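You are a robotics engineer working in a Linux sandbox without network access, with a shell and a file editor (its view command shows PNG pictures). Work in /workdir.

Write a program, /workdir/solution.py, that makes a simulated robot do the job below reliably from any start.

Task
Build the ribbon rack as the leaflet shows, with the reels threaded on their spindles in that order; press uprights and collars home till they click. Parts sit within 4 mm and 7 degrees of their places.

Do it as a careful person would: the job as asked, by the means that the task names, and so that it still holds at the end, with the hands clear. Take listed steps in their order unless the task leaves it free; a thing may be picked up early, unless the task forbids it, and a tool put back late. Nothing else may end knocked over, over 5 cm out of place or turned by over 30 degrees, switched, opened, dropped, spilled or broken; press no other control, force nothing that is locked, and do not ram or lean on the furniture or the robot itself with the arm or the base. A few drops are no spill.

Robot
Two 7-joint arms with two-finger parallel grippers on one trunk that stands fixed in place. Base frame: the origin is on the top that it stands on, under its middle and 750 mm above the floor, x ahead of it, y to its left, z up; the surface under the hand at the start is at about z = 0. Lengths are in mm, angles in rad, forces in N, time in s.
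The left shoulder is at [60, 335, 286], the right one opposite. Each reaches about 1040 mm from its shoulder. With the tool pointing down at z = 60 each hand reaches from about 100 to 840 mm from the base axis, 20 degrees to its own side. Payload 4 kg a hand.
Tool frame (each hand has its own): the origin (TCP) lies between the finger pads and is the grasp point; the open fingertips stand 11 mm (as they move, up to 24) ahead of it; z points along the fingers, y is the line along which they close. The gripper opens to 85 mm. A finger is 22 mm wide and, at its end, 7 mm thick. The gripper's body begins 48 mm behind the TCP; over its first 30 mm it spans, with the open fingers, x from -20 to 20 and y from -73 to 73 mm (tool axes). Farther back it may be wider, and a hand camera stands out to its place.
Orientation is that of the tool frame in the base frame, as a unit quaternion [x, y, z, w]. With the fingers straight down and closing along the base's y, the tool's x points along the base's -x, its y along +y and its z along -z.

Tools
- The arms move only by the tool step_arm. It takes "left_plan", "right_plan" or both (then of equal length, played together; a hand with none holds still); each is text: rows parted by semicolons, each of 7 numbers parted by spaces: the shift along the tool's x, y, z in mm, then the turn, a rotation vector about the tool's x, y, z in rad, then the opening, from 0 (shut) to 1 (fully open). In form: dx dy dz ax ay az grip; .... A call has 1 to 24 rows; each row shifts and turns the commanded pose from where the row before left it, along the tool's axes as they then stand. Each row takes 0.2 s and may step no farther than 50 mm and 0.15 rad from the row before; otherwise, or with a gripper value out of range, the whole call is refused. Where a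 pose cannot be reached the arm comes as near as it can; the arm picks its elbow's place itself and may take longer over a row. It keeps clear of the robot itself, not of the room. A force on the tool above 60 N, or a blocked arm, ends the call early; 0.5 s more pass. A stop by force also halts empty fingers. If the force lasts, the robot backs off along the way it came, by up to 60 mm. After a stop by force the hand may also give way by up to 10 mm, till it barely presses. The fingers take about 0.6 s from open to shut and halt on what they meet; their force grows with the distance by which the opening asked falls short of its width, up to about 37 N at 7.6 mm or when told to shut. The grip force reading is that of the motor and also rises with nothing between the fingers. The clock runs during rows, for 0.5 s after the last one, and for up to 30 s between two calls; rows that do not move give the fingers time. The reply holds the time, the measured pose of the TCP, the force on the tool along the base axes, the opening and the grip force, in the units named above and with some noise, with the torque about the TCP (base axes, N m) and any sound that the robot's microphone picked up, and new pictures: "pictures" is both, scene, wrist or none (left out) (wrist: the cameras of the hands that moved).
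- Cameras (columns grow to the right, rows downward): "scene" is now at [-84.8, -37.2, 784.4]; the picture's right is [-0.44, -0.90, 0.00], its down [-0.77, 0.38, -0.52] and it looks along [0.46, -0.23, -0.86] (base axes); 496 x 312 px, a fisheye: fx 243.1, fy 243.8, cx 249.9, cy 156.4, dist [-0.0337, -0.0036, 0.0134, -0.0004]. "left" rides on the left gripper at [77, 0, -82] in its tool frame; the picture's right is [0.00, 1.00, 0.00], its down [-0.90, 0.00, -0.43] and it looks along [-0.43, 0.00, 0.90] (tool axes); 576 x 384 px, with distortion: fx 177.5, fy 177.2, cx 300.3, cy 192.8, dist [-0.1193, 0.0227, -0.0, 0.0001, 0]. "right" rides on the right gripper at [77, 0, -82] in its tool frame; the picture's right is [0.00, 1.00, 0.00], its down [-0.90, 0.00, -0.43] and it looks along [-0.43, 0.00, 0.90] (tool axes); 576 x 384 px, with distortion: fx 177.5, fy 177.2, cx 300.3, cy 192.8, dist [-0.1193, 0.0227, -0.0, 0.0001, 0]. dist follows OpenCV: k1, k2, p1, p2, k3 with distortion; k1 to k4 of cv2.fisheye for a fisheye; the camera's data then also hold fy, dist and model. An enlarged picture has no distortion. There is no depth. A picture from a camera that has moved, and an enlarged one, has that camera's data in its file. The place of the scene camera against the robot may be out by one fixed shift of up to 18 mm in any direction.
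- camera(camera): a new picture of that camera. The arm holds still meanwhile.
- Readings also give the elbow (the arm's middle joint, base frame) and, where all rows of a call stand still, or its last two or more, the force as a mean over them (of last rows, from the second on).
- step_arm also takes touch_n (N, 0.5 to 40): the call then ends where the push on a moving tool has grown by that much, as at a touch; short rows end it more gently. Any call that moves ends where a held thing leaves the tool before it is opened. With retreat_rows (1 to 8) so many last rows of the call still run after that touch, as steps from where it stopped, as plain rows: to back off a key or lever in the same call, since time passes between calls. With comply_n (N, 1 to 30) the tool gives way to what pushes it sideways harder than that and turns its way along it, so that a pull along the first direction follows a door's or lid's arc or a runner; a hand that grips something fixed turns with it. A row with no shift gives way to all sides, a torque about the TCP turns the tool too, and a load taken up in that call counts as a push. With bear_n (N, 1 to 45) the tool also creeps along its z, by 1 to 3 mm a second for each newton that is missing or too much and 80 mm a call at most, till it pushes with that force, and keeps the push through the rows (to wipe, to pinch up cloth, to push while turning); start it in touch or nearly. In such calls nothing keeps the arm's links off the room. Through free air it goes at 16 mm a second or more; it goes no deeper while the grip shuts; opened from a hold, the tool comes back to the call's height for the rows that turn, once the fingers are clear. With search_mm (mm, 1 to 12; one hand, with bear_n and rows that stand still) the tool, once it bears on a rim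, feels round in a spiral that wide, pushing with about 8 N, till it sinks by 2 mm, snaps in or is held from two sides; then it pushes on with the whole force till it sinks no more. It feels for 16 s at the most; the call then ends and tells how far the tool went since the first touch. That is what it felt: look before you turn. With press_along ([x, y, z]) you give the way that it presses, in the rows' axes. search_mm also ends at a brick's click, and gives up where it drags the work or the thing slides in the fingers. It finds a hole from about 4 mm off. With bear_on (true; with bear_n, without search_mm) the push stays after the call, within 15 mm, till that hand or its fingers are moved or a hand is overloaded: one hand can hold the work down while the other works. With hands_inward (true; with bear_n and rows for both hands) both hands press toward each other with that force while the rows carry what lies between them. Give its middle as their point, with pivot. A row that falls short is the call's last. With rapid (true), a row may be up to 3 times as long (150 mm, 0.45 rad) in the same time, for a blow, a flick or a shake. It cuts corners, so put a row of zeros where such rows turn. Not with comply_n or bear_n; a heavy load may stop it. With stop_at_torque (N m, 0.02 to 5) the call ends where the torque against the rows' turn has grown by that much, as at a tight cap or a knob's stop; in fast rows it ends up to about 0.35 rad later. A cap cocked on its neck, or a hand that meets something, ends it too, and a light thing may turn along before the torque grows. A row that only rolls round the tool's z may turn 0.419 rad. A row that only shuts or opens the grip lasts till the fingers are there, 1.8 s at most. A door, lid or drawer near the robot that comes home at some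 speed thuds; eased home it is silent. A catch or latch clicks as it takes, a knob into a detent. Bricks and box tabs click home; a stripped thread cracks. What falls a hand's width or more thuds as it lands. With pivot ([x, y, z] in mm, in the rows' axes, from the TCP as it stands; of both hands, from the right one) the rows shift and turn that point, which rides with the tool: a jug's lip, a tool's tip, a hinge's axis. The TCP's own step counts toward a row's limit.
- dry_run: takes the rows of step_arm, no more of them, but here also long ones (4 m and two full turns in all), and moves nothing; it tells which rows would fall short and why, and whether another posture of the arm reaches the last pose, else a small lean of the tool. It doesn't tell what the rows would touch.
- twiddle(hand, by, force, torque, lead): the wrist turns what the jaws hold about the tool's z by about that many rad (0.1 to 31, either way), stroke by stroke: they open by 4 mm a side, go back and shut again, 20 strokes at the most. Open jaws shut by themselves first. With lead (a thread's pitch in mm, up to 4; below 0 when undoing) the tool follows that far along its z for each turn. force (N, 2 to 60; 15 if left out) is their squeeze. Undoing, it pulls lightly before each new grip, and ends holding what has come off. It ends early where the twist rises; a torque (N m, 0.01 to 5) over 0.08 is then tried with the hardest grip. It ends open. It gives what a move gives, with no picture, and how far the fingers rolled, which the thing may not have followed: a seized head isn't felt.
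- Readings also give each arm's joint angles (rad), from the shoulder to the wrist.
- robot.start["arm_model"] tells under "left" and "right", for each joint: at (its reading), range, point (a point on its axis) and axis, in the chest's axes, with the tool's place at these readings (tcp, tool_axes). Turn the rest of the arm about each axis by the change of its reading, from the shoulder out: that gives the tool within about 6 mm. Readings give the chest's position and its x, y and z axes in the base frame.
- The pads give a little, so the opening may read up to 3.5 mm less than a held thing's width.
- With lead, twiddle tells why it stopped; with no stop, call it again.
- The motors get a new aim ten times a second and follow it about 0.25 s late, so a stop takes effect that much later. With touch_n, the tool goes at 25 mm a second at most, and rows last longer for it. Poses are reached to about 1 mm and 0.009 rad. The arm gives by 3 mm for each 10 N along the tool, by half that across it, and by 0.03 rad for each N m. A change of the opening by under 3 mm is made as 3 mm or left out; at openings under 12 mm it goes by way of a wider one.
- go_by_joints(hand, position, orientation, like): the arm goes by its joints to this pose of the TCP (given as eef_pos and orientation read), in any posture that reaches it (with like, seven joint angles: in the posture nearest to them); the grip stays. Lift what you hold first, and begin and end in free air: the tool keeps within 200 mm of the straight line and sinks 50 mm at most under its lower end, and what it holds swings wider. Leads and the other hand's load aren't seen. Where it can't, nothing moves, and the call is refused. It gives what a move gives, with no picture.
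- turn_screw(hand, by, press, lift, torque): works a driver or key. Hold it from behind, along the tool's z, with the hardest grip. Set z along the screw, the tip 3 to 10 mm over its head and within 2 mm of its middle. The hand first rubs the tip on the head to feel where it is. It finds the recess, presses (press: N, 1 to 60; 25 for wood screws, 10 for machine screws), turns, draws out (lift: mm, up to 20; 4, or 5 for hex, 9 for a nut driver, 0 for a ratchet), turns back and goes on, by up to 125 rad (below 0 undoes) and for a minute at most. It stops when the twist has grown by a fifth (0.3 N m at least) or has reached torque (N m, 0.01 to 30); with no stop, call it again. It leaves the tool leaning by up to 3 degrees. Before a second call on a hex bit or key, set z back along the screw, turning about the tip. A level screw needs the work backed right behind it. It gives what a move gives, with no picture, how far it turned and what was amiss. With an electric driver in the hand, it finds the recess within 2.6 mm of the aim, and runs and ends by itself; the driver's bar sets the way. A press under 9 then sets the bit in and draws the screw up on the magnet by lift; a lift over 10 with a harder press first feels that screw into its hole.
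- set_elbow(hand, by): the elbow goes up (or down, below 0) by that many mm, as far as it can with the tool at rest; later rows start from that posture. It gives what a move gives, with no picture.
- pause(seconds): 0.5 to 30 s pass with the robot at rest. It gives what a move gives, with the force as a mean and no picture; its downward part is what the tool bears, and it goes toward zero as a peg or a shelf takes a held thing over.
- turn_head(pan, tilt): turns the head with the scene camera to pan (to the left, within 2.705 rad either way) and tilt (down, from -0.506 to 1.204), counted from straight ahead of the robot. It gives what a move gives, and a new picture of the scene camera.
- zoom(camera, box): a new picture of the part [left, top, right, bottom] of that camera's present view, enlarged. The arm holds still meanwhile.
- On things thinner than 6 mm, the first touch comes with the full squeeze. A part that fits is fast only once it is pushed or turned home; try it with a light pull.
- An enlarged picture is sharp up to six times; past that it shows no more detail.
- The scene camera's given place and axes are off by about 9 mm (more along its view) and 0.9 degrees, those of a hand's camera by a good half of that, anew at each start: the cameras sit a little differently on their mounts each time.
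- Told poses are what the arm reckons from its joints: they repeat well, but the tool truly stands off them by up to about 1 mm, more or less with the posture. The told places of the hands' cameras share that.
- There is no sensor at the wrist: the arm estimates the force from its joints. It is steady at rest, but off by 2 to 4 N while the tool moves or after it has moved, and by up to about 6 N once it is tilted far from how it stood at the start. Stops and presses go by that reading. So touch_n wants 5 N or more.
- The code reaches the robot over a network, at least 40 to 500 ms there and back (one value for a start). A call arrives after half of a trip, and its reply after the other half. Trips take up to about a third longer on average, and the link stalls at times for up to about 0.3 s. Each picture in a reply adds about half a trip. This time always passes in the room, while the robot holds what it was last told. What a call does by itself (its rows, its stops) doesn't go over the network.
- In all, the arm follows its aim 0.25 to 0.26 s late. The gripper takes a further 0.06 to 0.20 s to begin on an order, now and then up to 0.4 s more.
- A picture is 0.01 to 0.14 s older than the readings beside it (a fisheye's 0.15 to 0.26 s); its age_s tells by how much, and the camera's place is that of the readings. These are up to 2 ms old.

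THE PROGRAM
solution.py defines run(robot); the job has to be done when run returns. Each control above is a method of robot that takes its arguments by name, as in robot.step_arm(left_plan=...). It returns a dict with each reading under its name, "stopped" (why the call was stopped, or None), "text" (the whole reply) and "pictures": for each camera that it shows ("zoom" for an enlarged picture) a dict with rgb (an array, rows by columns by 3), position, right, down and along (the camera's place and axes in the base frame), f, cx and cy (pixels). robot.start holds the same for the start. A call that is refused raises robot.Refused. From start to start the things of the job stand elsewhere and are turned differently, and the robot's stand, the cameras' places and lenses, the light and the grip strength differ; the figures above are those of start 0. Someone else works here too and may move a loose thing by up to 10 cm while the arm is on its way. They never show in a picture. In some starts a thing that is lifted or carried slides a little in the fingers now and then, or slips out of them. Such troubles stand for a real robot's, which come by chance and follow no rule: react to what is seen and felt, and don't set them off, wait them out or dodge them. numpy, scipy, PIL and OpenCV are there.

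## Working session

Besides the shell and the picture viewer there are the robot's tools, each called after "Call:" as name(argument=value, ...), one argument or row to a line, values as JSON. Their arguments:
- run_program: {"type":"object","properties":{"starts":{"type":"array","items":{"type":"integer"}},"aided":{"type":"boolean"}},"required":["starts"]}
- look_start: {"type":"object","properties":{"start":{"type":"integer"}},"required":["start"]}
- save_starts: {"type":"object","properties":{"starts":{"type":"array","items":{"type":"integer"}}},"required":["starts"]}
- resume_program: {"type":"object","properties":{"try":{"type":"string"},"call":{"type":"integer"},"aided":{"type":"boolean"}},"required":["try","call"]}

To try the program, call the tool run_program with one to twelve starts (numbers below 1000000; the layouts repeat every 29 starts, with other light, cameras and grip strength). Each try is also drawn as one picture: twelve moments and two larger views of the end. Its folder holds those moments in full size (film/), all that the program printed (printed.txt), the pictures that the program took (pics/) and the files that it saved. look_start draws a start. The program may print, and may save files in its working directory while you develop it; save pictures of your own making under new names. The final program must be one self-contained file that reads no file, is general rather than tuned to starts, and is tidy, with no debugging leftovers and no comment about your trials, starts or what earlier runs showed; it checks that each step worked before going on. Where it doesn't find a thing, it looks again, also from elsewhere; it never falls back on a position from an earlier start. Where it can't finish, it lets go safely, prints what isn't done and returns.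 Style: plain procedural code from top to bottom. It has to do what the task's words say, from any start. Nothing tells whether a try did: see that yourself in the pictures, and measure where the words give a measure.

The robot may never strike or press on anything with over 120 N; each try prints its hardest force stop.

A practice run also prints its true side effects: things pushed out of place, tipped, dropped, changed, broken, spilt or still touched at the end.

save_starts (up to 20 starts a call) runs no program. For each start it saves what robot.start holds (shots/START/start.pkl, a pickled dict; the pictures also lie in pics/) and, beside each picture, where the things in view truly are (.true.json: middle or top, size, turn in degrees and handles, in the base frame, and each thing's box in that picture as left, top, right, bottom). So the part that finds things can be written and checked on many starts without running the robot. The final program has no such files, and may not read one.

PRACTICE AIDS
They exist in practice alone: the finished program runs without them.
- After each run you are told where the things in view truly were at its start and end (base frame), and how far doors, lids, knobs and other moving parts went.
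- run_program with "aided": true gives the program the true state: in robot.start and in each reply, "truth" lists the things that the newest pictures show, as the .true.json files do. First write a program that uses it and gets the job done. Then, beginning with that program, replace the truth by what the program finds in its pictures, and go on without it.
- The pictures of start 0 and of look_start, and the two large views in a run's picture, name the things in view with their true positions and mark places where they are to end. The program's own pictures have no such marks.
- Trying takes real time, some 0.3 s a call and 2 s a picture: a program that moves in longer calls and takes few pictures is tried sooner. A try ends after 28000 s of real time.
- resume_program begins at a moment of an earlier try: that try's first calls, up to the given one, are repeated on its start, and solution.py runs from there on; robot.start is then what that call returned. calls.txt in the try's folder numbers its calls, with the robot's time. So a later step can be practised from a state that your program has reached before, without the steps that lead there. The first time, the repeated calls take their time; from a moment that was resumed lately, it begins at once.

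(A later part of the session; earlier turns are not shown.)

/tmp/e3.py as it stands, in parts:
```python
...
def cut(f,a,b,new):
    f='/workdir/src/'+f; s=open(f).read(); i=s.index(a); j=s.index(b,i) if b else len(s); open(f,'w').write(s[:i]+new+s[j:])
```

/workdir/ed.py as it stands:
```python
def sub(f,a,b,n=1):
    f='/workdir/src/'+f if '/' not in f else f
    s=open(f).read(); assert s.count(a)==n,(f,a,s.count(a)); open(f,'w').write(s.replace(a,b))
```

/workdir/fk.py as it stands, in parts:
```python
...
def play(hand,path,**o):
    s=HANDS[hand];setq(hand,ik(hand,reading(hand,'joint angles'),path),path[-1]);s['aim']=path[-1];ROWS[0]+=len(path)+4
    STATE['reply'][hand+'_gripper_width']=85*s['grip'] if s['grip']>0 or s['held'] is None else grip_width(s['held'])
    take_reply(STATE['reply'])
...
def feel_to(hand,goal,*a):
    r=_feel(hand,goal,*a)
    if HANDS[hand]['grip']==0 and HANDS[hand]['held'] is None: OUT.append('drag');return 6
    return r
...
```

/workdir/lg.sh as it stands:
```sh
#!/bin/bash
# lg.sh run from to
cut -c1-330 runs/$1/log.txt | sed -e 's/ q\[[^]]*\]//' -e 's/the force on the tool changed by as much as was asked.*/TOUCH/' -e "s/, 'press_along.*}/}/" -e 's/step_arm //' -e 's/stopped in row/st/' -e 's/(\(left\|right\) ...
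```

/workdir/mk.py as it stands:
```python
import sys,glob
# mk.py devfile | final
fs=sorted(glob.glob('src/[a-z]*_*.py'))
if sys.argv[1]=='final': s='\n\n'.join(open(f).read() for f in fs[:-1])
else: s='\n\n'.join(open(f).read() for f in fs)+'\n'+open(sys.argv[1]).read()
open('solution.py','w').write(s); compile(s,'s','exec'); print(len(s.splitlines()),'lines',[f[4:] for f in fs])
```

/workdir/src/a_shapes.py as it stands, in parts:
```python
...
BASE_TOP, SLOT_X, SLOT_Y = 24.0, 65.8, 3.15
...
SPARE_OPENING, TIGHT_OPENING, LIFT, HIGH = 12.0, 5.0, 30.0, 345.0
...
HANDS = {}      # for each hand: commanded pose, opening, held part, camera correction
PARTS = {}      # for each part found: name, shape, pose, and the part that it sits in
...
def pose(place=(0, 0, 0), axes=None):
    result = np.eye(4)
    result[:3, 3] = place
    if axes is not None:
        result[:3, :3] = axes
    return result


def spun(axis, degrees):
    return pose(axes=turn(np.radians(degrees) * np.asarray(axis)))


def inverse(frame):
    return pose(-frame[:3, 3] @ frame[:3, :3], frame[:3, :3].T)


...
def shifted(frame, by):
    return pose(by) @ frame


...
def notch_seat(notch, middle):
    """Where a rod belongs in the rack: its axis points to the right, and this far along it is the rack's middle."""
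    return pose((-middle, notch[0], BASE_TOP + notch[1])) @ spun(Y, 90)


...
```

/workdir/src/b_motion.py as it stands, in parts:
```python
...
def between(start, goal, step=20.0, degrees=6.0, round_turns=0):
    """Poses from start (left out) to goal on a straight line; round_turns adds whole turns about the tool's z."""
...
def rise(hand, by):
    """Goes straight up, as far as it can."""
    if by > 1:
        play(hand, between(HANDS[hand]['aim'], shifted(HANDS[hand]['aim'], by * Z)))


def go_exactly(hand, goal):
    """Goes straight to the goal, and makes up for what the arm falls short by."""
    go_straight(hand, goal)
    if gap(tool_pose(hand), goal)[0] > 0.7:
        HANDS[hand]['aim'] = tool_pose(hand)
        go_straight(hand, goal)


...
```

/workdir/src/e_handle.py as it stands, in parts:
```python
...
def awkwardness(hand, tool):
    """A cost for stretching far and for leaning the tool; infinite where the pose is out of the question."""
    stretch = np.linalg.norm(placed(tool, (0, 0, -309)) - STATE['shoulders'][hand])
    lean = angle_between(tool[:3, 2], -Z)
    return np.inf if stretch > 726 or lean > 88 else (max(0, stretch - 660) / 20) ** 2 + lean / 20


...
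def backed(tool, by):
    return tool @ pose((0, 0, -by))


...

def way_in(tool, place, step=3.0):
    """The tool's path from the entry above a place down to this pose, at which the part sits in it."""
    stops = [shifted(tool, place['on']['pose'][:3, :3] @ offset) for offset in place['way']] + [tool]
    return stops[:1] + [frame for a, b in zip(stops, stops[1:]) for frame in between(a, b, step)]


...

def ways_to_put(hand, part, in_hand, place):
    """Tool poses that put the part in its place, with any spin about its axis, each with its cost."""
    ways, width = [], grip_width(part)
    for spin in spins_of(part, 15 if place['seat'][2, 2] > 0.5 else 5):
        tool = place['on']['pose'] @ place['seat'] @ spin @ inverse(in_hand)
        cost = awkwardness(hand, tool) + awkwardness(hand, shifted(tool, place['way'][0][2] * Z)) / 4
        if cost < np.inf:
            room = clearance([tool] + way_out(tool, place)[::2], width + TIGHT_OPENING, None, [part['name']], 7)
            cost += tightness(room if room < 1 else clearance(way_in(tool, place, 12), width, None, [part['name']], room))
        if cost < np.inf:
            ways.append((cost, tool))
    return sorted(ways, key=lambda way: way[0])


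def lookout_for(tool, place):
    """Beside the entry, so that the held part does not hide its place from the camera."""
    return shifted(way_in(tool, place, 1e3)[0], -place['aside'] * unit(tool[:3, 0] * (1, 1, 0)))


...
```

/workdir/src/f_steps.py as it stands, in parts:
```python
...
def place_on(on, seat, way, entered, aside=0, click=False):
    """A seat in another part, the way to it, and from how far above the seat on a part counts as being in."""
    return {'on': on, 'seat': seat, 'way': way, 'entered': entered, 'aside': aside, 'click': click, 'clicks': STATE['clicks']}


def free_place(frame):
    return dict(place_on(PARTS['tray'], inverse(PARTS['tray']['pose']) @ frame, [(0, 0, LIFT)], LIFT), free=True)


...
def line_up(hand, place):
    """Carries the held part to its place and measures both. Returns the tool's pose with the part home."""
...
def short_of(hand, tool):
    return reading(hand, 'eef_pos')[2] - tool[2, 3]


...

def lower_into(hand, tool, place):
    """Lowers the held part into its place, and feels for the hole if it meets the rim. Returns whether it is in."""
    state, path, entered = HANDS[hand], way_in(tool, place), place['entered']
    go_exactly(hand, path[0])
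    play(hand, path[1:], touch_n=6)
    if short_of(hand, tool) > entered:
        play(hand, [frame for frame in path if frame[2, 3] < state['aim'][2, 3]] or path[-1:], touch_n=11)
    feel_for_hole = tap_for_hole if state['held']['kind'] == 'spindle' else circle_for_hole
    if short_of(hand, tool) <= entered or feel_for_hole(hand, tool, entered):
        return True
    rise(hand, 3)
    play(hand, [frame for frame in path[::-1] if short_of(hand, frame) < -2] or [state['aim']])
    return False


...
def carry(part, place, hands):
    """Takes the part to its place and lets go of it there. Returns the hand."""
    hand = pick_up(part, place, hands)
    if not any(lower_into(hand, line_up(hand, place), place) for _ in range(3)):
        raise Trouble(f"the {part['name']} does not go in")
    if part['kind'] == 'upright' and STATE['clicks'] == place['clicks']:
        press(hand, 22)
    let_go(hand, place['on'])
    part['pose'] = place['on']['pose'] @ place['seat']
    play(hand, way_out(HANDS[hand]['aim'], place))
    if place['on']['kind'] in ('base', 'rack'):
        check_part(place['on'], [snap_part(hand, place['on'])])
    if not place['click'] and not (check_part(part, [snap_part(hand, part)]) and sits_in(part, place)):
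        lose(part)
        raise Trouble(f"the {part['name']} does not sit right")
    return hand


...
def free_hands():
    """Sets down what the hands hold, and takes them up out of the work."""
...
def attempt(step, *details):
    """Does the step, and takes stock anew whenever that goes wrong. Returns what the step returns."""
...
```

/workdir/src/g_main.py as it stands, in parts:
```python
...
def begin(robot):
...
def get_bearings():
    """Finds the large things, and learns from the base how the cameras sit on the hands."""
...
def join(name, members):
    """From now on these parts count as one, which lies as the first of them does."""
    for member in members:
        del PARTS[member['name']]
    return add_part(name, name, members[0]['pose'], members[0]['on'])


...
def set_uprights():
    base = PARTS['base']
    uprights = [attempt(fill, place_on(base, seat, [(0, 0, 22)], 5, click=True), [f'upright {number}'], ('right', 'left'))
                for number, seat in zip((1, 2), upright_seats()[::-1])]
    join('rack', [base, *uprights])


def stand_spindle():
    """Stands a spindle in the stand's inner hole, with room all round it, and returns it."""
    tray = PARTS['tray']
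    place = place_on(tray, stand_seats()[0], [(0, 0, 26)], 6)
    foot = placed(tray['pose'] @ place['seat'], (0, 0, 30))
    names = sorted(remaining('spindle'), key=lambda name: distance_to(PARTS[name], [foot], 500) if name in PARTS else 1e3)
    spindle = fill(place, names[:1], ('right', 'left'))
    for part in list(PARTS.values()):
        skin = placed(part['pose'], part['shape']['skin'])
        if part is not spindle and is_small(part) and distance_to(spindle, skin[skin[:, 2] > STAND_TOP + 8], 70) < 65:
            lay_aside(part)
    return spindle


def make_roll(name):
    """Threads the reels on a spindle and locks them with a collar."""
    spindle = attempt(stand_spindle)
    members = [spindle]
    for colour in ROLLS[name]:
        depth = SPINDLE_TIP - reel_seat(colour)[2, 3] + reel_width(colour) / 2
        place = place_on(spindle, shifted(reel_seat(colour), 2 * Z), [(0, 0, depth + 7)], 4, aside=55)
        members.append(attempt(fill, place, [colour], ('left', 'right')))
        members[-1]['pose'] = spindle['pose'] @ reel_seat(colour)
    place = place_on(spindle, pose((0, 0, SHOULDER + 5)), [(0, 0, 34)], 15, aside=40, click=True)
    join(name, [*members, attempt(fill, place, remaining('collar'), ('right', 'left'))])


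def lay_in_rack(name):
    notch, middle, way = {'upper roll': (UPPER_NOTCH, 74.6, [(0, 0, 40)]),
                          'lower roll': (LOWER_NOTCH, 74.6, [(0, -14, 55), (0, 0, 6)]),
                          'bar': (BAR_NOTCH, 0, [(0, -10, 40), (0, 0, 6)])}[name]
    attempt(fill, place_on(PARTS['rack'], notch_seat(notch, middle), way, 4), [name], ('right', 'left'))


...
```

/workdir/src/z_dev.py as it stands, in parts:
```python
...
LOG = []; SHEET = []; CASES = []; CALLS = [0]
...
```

View /workdir/runs/022_start7/film.png

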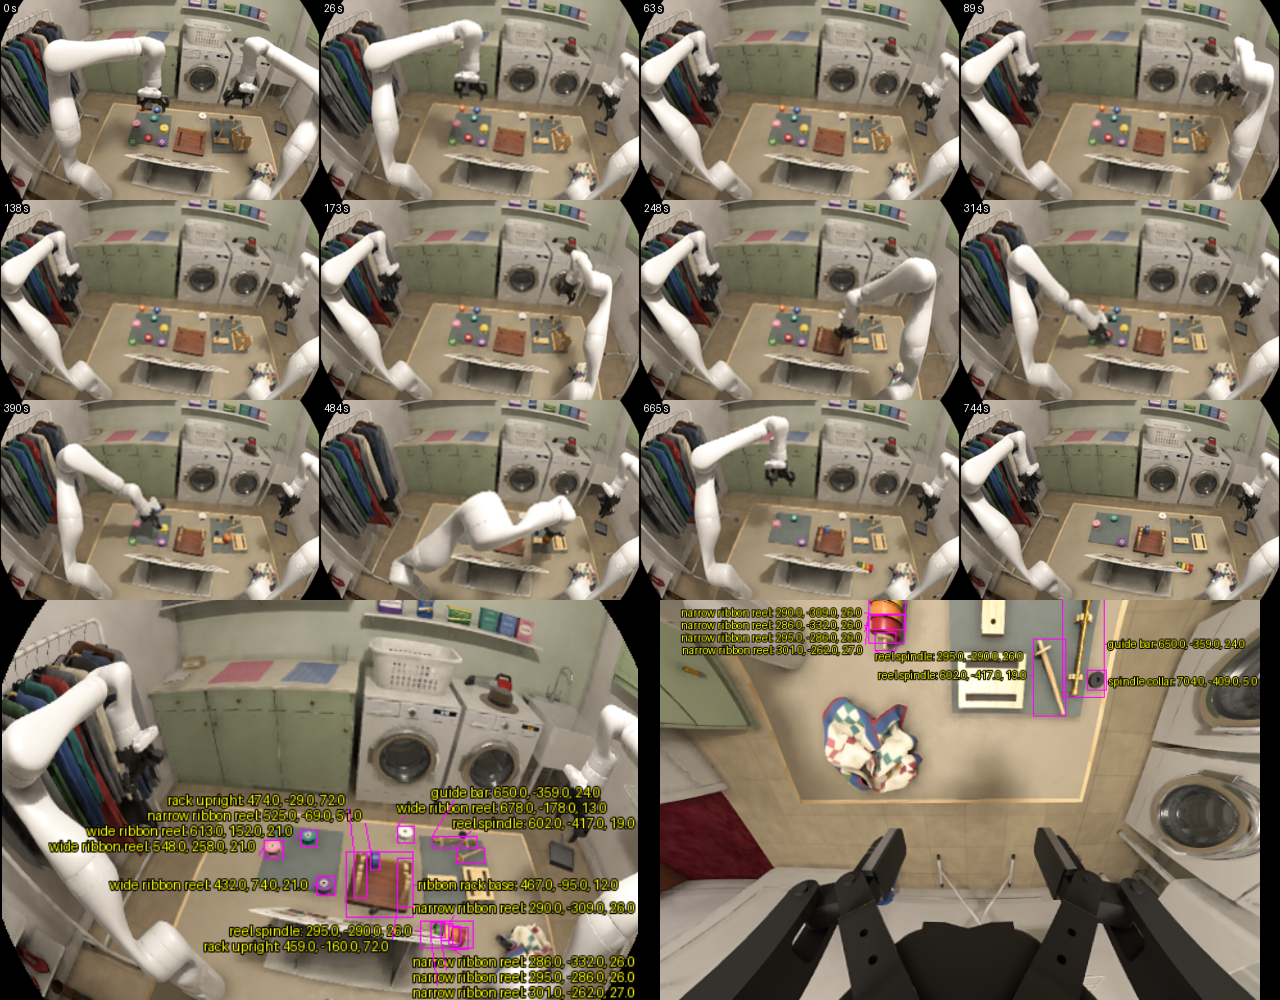

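```bash
cd /workdir && ./lg.sh 022_start2 80 100 | grep -E 'fit.*(upright|base)|grip|search_mm|touch_n|w1[12]' | cut -c1-210; echo; ./lg.sh 022_start12 92 114 | grep -E 'fit.*(upright|base)|grip|search_mm|touch_n|w1[12]'| cut -c1-210; echo; for r in runs/022*; do grep -A5 -E "held upright" $r/log.txt | grep -E "held upright|touch_n': 6}" | sed -E "s/.*held upright (.) /\1 /; s/ at .*//; s/.* e(\[[^]]*\]) F.*/e\1/" | tr '\n' '|'; echo; done | cut -c1-230
```

```text
  81 right 12r {'touch_n': 6.0} t176.6 p[431.9, -347.9, 91.5] e[-0.1  0.9 -0.2] F[0.1, -0.5, 2.3] w23.9 
  82 right 3r  t178.3 p[432.0, -347.8, 91.9] e[-0.   1.   0.2] F[-0.4, -1.0, 2.1] w12.1 
  83 right 6r  t180.3 p[431.7, -348.0, 121.5] e[-0.3  0.8 -0.2] F[0.5, -1.0, -1.6] w12.1 
  84 right 15r  t184.2 p[428.8, -153.3, 272.0] e[-0.8  0.8  0.3] F[0.7, 0.7, -0.8] w12.1 
  85 right 14r  t187.7 p[426.3, 13.6, 115.9] e[-1.2  0.9 -0.1] F[0.8, -2.0, 0.4] w12.1 
  86 right 1r  t188.7 p[427.9, 12.6, 116.6] e[ 0.4 -0.1  0.6] F[0.6, -1.3, 0.6] w12.1 
[87 t188.7] fit 32 k35 c87 held upright 1 0.83 d[ 0.1 -0.8 -0.2] r[0.  0.1 0. ] at [482.8   9.2  46.3]
[88 t188.7] fit 33 k36 c88 rest base 0.91 d[ 0.4 -0.2 -0.2] r[ 0.  -0.  -0.1] at [479.6 -55.9  -0.2]
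  89 right 1r  t190.7 p[427.8, 12.7, 116.5] e[-0.  -0.6  0.5] F[0.7, -1.2, 0.5] w12.1 
  90 right 1r  t191.7 p[428.6, 13.8, 116.3] e[0.8 0.5 0.3] F[0.5, -1.4, 0.9] w12.1 
  91 right 8r {'touch_n': 6} t194.0 p[427.4, 13.3, 102.5] e[-0.4 -0.   8.5] F[-0.2, -1.5, -0.5] w12.1 st 8 : TOUCH
  92 right 4r {'touch_n': 11} t195.6 p[428.3, 14.0, 96.6] e[0.5 0.7 2.6] F[-0.1, -1.0, 5.1] w12.1 
  93 right 3r  t196.9 p[428.3, 14.0, 96.6] e[0.5 0.7 6.6] F[-2.7, -1.8, 12.4] w12.1 
  94 right 3r  t198.3 p[428.3, 14.0, 96.5] e[ 0.5  0.7 10.5] F[-4.4, -3.7, 20.2] w12.1 
  95 right 2r  t199.5 p[428.4, 14.3, 96.5] e[ 0.6  1.  12.4] F[-5.0, -4.3, 23.9] w12.1 
  96 right 3r  t200.8 p[428.2, 13.5, 96.7] e[0.4 0.2 0.2] F[0.8, 0.8, -0.1] w12.1 
[99 t203.6] fit 34 k37 c99 rest base 0.91 d[ 0.3  0.1 -0.1] r[ 0. -0. -0.] at [479.9 -55.9  -0.2]

  92 right 3r  t182.9 p[466.4, -346.0, 87.5] e[ 0.7 -0.7  0.1] F[2.9, 2.7, 1.7] w12.0 
  93 right 6r  t184.7 p[466.3, -345.7, 117.5] e[ 0.6 -0.4  0.1] F[3.0, -0.9, -0.5] w12.0 
  94 right 15r  t188.3 p[449.0, -159.9, 267.4] e[-0.4  0.1  0. ] F[5.6, -1.3, -0.8] w12.0 
  95 right 14r  t191.7 p[435.6, -2.5, 112.2] e[ 0.2 -1.3  0.2] F[5.3, 0.7, -0.8] w12.0 
  96 right 1r  t192.5 p[435.0, -1.1, 110.5] e[-0.4  0.1 -1.5] F[5.1, 0.4, -0.9] w12.0 
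[97 t192.5] fit 37 k39 c97 held upright 1 0.83 d[-1.1 -0.5  0.4] r[-0.   0.7 -0. ] at [451.8  -1.   44.9]
[98 t192.5] fit 38 k40 c98 rest base 0.94 d[ 0.  -0.3 -0.3] r[ 0.  0. -0.] at [457.3 -66.1  -0.3]
  99 right 1r  t193.7 p[434.8, -1.3, 110.5] e[-0.9 -0.2 -0.6] F[3.9, -0.4, -0.4] w12.0 
  100 right 1r  t194.4 p[436.5, -0.8, 110.6] e[ 0.8  0.3 -0.5] F[3.4, -1.4, -0.6] w12.0 
  101 right 8r {'touch_n': 6} t196.3 p[436.4, -0.4, 100.8] e[ 0.7  0.7 11.7] F[3.7, -1.1, -0.3] w12.0 st 6 : TOUCH
  102 right 5r {'touch_n': 11} t197.8 p[435.4, -0.8, 99.0] e[-0.3  0.3  9.9] F[2.7, -2.4, -0.3] w12.0 st 5 : TOUCH
  103 right 3r {'bear_n': 9, 'search_mm': 4} t215.0 p[434.0, 2.0, 91.7] e[-1.7  3.1 -7.3] F[2.3, -0.5, 6.8] w12.0 the right tool went since the first touch: [-1.5, 2.5, -6.2]
  104 right 1r {'touch_n': 9} t215.8 p[434.0, 2.0, 91.7] e[0. 0. 6.] F[1.2, -1.6, 12.7] w12.0 
  105 right 3r  t216.9 p[434.0, 2.0, 91.7] e[ 0.  0. 10.] F[-0.8, -3.8, 20.3] w12.0 
  106 right 2r  t217.9 p[434.0, 2.0, 91.7] e[ 0.   0.  11.8] F[-1.2, -4.1, 22.0] w12.0 
  107 right 2r  t218.9 p[434.0, 2.0, 91.7] e[ 0.   0.  12.8] F[-1.3, -4.3, 23.5] w12.0 
  108 right 3r  t220.1 p[433.6, 1.6, 91.7] e[-0.4 -0.4  0. ] F[3.0, -0.5, 1.0] w12.0 
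[111 t222.6] fit 39 k41 c111 rest base 0.90 d[-0.8  2.4 -0.2] r[ 0.  0. -1.] at [456.5 -63.8  -0.5]

1 0.88 d[-0.4 -0.8  1.3] r[-0.6  0.4 -0. ]|e[0.4 0.1 2.3]|2 0.89 d[-0.3 -0.6 -0.8] r[-0.2  0.2 -0. ]|e[0.5 0.7 2.6]|
1 0.83 d[-1.1 -0.5  0.4] r[-0.   0.7 -0. ]|e[ 0.7  0.7 11.7]|1 0.82 d[-1.5 -0.6  0.6] r[-0.1  1.8  0. ]|e[-0.3  0.1 11.6]|2 0.84 d[-1.  -0.8 -7.4] r[-0.   0.8  0. ]|2 0.86 d[-0.2  0.   0.8] r[-0.   0.4  0. ]|e[-0.2  0.3  3.5]|
1 0.87 d[-0.   0.1  0.8] r[-0.   0.8 -0. ]|e[ 0.3  0.3 11.5]|2 0.87 d[ 0.1 -0.4 -0.9] r[-0.   0.1  0. ]|e[ 0.  -0.4  1.8]|
1 0.85 d[-0.9 -0.2  0.1] r[0.  0.9 0. ]|e[-0.5  0.1  2.3]|2 0.85 d[-1.3 -0.  -0.3] r[ 0.   0.8 -0. ]|e[-0.1 -0.3  2. ]|
1 0.92 d[-1.1 -0.5  1.3] r[-0.1  1.1  0. ]|e[ 0.3  0.1 11.6]|2 0.88 d[-0.1 -0.4 -0.3] r[-0.1  0.8  0. ]|e[-0.5 -0.2 11.5]|
1 0.83 d[ 0.1 -0.8 -0.2] r[0.  0.1 0. ]|e[-0.4 -0.   8.5]|1 0.82 d[-0.2 -0.7 -0.5] r[-0.  -0.9 -0. ]|e[-0.3  0.2  1.8]|2 0.81 d[-0.7 -0.9 -2.8] r[ 0.   0.5 -0. ]|e[0.8 0.3 2.8]|
1 0.87 d[-0.5 -0.1  0.3] r[-0.1  0.9 -0. ]|e[-0.1 -0.2  2.6]|2 0.79 d[-0.3 -0.7 -0. ] r[-0.1  0.5  0. ]|e[ 0.4 -0.3  2.4]|
1 0.85 d[-0.  -0.2  0. ] r[ 0.2  0.  -0. ]|e[0.3 0.4 1.5]|2 0.79 d[ 0.   0.3 -0.6] r[0.4 0.1 0. ]|e[-0.   0.   2.5]|
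1 0.83 d[-0.7 -0.3  0.8] r[0.1 0.9 0. ]|e[ 0.2 -0.   2.2]|2 0.85 d[ 0.2 -0.3 -0.4] r[0.  0.3 0. ]|e[-0.4 -0.2  2.3]|
1 0.90 d[-0.1 -0.3 -0.9] r[-0.2  1.1  0. ]|e[0.5 0.3 1.9]|2 0.86 d[-0.1 -0.1 -0.5] r[ 0. -0. -0.]|e[-0.3 -0.3  1.9]|
```

```bash
cd /workdir && cp -r src src_022 && cat > /tmp/p.py <<'E'
exec(open('/tmp/e3.py').read())
cut('e_handle.py','def way_in(tool, place, step=3.0):','def ways_to_put(','''def stops_in(tool, place):
    """The corners of the tool's path from the entry above a place to this pose, at which the part sits in it."""
    on = place['on']['pose']
    return [on @ move @ inverse(on) @ tool for move in place['way']] + [tool]


def way_in(tool, place, step=3.0):
    stops = stops_in(tool, place)
    return stops[:1] + [frame for a, b in zip(stops, stops[1:]) for frame in between(a, b, step)]


def way_out(tool, place):
    return between(tool, backed(tool, 60) if place['seat'][2, 2] < 0.5 else stops_in(tool, place)[0], 11)


''')
sub('e_handle.py',"awkwardness(hand, shifted(tool, place['way'][0][2] * Z)) / 4","awkwardness(hand, stops_in(tool, place)[0]) / 4")
sub('e_handle.py',"shifted(way_in(tool, place, 1e3)[0], -place","shifted(stops_in(tool, place)[0], -place")
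sub('f_steps.py','"""A seat in another part, the way to it, and from how far above the seat on a part counts as being in."""',
 '"""A seat in another part, the way to it as moves off the seat, and from how far above it on a part counts as being in."""')
sub('f_steps.py',"[(0, 0, LIFT)], LIFT)","[pose(LIFT * Z)], LIFT)")
sub('f_steps.py','def lower_into(hand, tool, place):','''def tip_into(hand, tool, place):
    """Dips the back end of a tenon into its slot, draws it to the slot's end, and levels it. Returns whether it is in."""
    for offset in (0, 1.2, -1.2, 0, 2.4, -2.4):
        above, dipped, drawn, level, home = stops_in(shifted(tool, offset * place['on']['pose'][:3, 0]), place)
        go_exactly(hand, above)
        if feel_to(hand, dipped) < 3:
            play(hand, between(HANDS[hand]['aim'], drawn, 1.5) + between(drawn, level, 2))
            if feel_to(hand, home, 11) < place['entered']:
                return True
            break
    rise(hand, 22 - short_of(hand, tool))
    return False


def lower_into(hand, tool, place):''')
sub('f_steps.py',"""    if not any(lower_into(hand, line_up(hand, place), place) for _ in range(3)):""","""    insert = tip_into if part['kind'] == 'upright' else lower_into
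    if not any(insert(hand, line_up(hand, place), place) for _ in range(3)):""")
sub('g_main.py',"""    base = PARTS['base']
    uprights = [attempt(fill, place_on(base, seat, [(0, 0, 22)], 5, click=True)""","""    base, heel = PARTS['base'], pose((0, SLOT_Y + 50, BASE_TOP - 12))
    way = [pose((0, y, z)) @ heel @ spun(X, -tilt) @ inverse(heel)
           for y, z, tilt in ((-3.5, 22, 6), (-3.5, 6, 6), (1.5, 6, 6), (1, 6, 0))]
    uprights = [attempt(fill, place_on(base, seat, way, 5, click=True)""")
sub('g_main.py',"[(0, 0, 26)]","[pose(26 * Z)]")
sub('g_main.py',"[(0, 0, depth + 7)]","[pose((depth + 7) * Z)]")
sub('g_main.py',"[(0, 0, 34)]","[pose(34 * Z)]")
sub('g_main.py',"notch_seat(notch, middle), way, 4)","notch_seat(notch, middle), [pose(stop) for stop in way], 4)")
E
python3 /tmp/p.py; grep -n "'way'" src/*.py | cut -c1-150; cat > devup.py <<'E'
def dev(robot):
    begin(robot); get_bearings(); set_uprights(); free_hands()
    print(' '.join(l.split(' e[')[1].split(']')[0].split()[-1] for l in LOG if 'touch_n' in l))
E
python3 mk.py devup.py; ./lg.sh 022_start9 232 246 | cut -c1-200; ./lg.sh 022_start9 262 275 | grep -E "green" | cut -c1-200; ./lg.sh 022_start14 292 299 | grep -v "^  " | cut -c1-200
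```

```text
src/e_handle.py:103:    return [on @ move @ inverse(on) @ tool for move in place['way']] + [tool]
src/f_steps.py:5:    return {'on': on, 'seat': seat, 'way': way, 'entered': entered, 'aside': aside, 'click': click, 'clicks': STATE['clicks']}
2212 lines ['a_shapes.py', 'b_motion.py', 'c_vision.py', 'd_look.py', 'da_survey.py', 'db_search.py', 'e_handle.py', 'f_steps.py', 'g_main.py', 'z_dev.py']
  232 left 16r {'touch_n': 6} t498.3 p[476.0, -323.3, 99.1] e[ 0.3 -0.6  1.5] F[-1.0, 0.1, 0.0] w52.5 
  233 left 3r  t499.9 p[476.0, -323.4, 99.5] e[ 0.3 -0.7  1.9] F[0.4, -0.5, 0.4] w59.3 
  234 left 8r  t502.2 p[474.5, -322.8, 196.0] e[-0.2 -0.3  3.5] F[0.8, 0.1, -0.4] w59.3 
[235 t502.2] fit 70 k77 c235 rest yellow 0.92 d[ 0.5  0.4 -0.2] r[-0.  -0.  -0.2] at [ 481.5 -328.4   81.8]
[235 t502.2] grip case 78 green left pitch 27 z 16 cpu 0.7
  236 left 3r  t504.9 p[474.5, -322.8, 195.2] e[-0.2 -0.3  2.7] F[0.8, 0.2, -0.4] w66.3 
  237 left 14r  t508.5 p[454.4, 64.1, 194.5] e[-0.3 -0.3  2. ] F[0.8, -1.7, -1.1] w66.3 
  238 left 13r  t511.9 p[442.9, 284.1, 95.9] e[-0.4 -1.3  0.3] F[0.6, -2.0, 0.1] w66.3 
  239 left 1r  t512.8 p[443.1, 286.2, 96.4] e[-0.2  0.8  0.8] F[0.9, -2.6, -0.3] w66.3 
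[240 t512.8] fit 71 k79 c240 rest green 1.00 d[-0.9 -1.3  0.4] r[0. 0. 0.] at [453.4 245.9  17.9]
  241 left 2r  t514.3 p[446.3, 269.2, 65.6] e[-0.5  0.4  0.8] F[1.6, -1.6, 1.2] w66.3 
  242 left 12r {'touch_n': 6.0} t517.5 p[450.7, 254.3, 33.9] e[-0.5  0.7  0.3] F[0.4, -0.9, -1.4] w66.3 
  243 left 3r  t519.6 p[451.0, 254.2, 34.3] e[-0.2  0.6  0.7] F[-0.1, -0.9, -2.4] w0.0 
  244 left 3r  t521.6 p[451.3, 254.1, 34.7] e[0.1 0.5 1.1] F[-0.4, -1.1, -2.3] w66.0 
  245 left 4r  t523.1 p[442.2, 285.0, 96.5] e[-0.2  0.9  0.5] F[0.0, -1.2, -0.5] w66.0 
[245 t523.1] TROUBLE the fingers missed the green
  246 left 6r  t525.0 p[441.7, 285.1, 201.5] e[-0.7  1.   1.5] F[0.1, -1.6, -0.6] w66.0 
[264 t551.1] fit 77 k86 c264 rest green 0.12 d[-8.3  8.   0.1] r[-0. -0.  2.] at [445.  253.9  18. ]
[264 t551.1] fit 78 k87 c264 rest green 0.15 d[-8.5  8.1  0.1] r[-0. -0. -2.] at [444.9 253.9  18. ]
[264 t551.1] fit 79 k88 c264 rest green 0.10 d[-5.1  9.6  0.1] r[-0. -0.  0.] at [448.3 255.5  18. ]
[264 t551.1] fit 86 k95 c264 rest green 0.95 d[ 0.  -0.1 -0.3] r[-0.5 -0.  -2. ] at [469.5 206.   18. ]
[270 t575.6] grip case 101 green left pitch 27 z 16 cpu 0.3
[293 t538.2] fit 79 k90 c293 rest rack 0.84 d[-0.1 -0.2 -0.1] r[-0. -0.  0.] at [483.2 -33.5   0.1]
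[294 t538.2] fit 80 k91 c294 rest upper roll 0.96 d[-0.3 -0.5 -0.2] r[-0.1  0.   0.1] at [ 428.3 -106.6  118.3]
[294 t538.2] grip case 92 spindle 1 right pitch 55 z 59 cpu 2.0
[299 t552.4] fit 81 k93 c299 rest spindle 1 0.14 d[-7.7  7.5  0.2] r[ 0.2 -0.3 -0.9] at [ 357.7 -499.7   14.7]
[299 t552.4] TROUBLE the spindle 1 is not where it was
```

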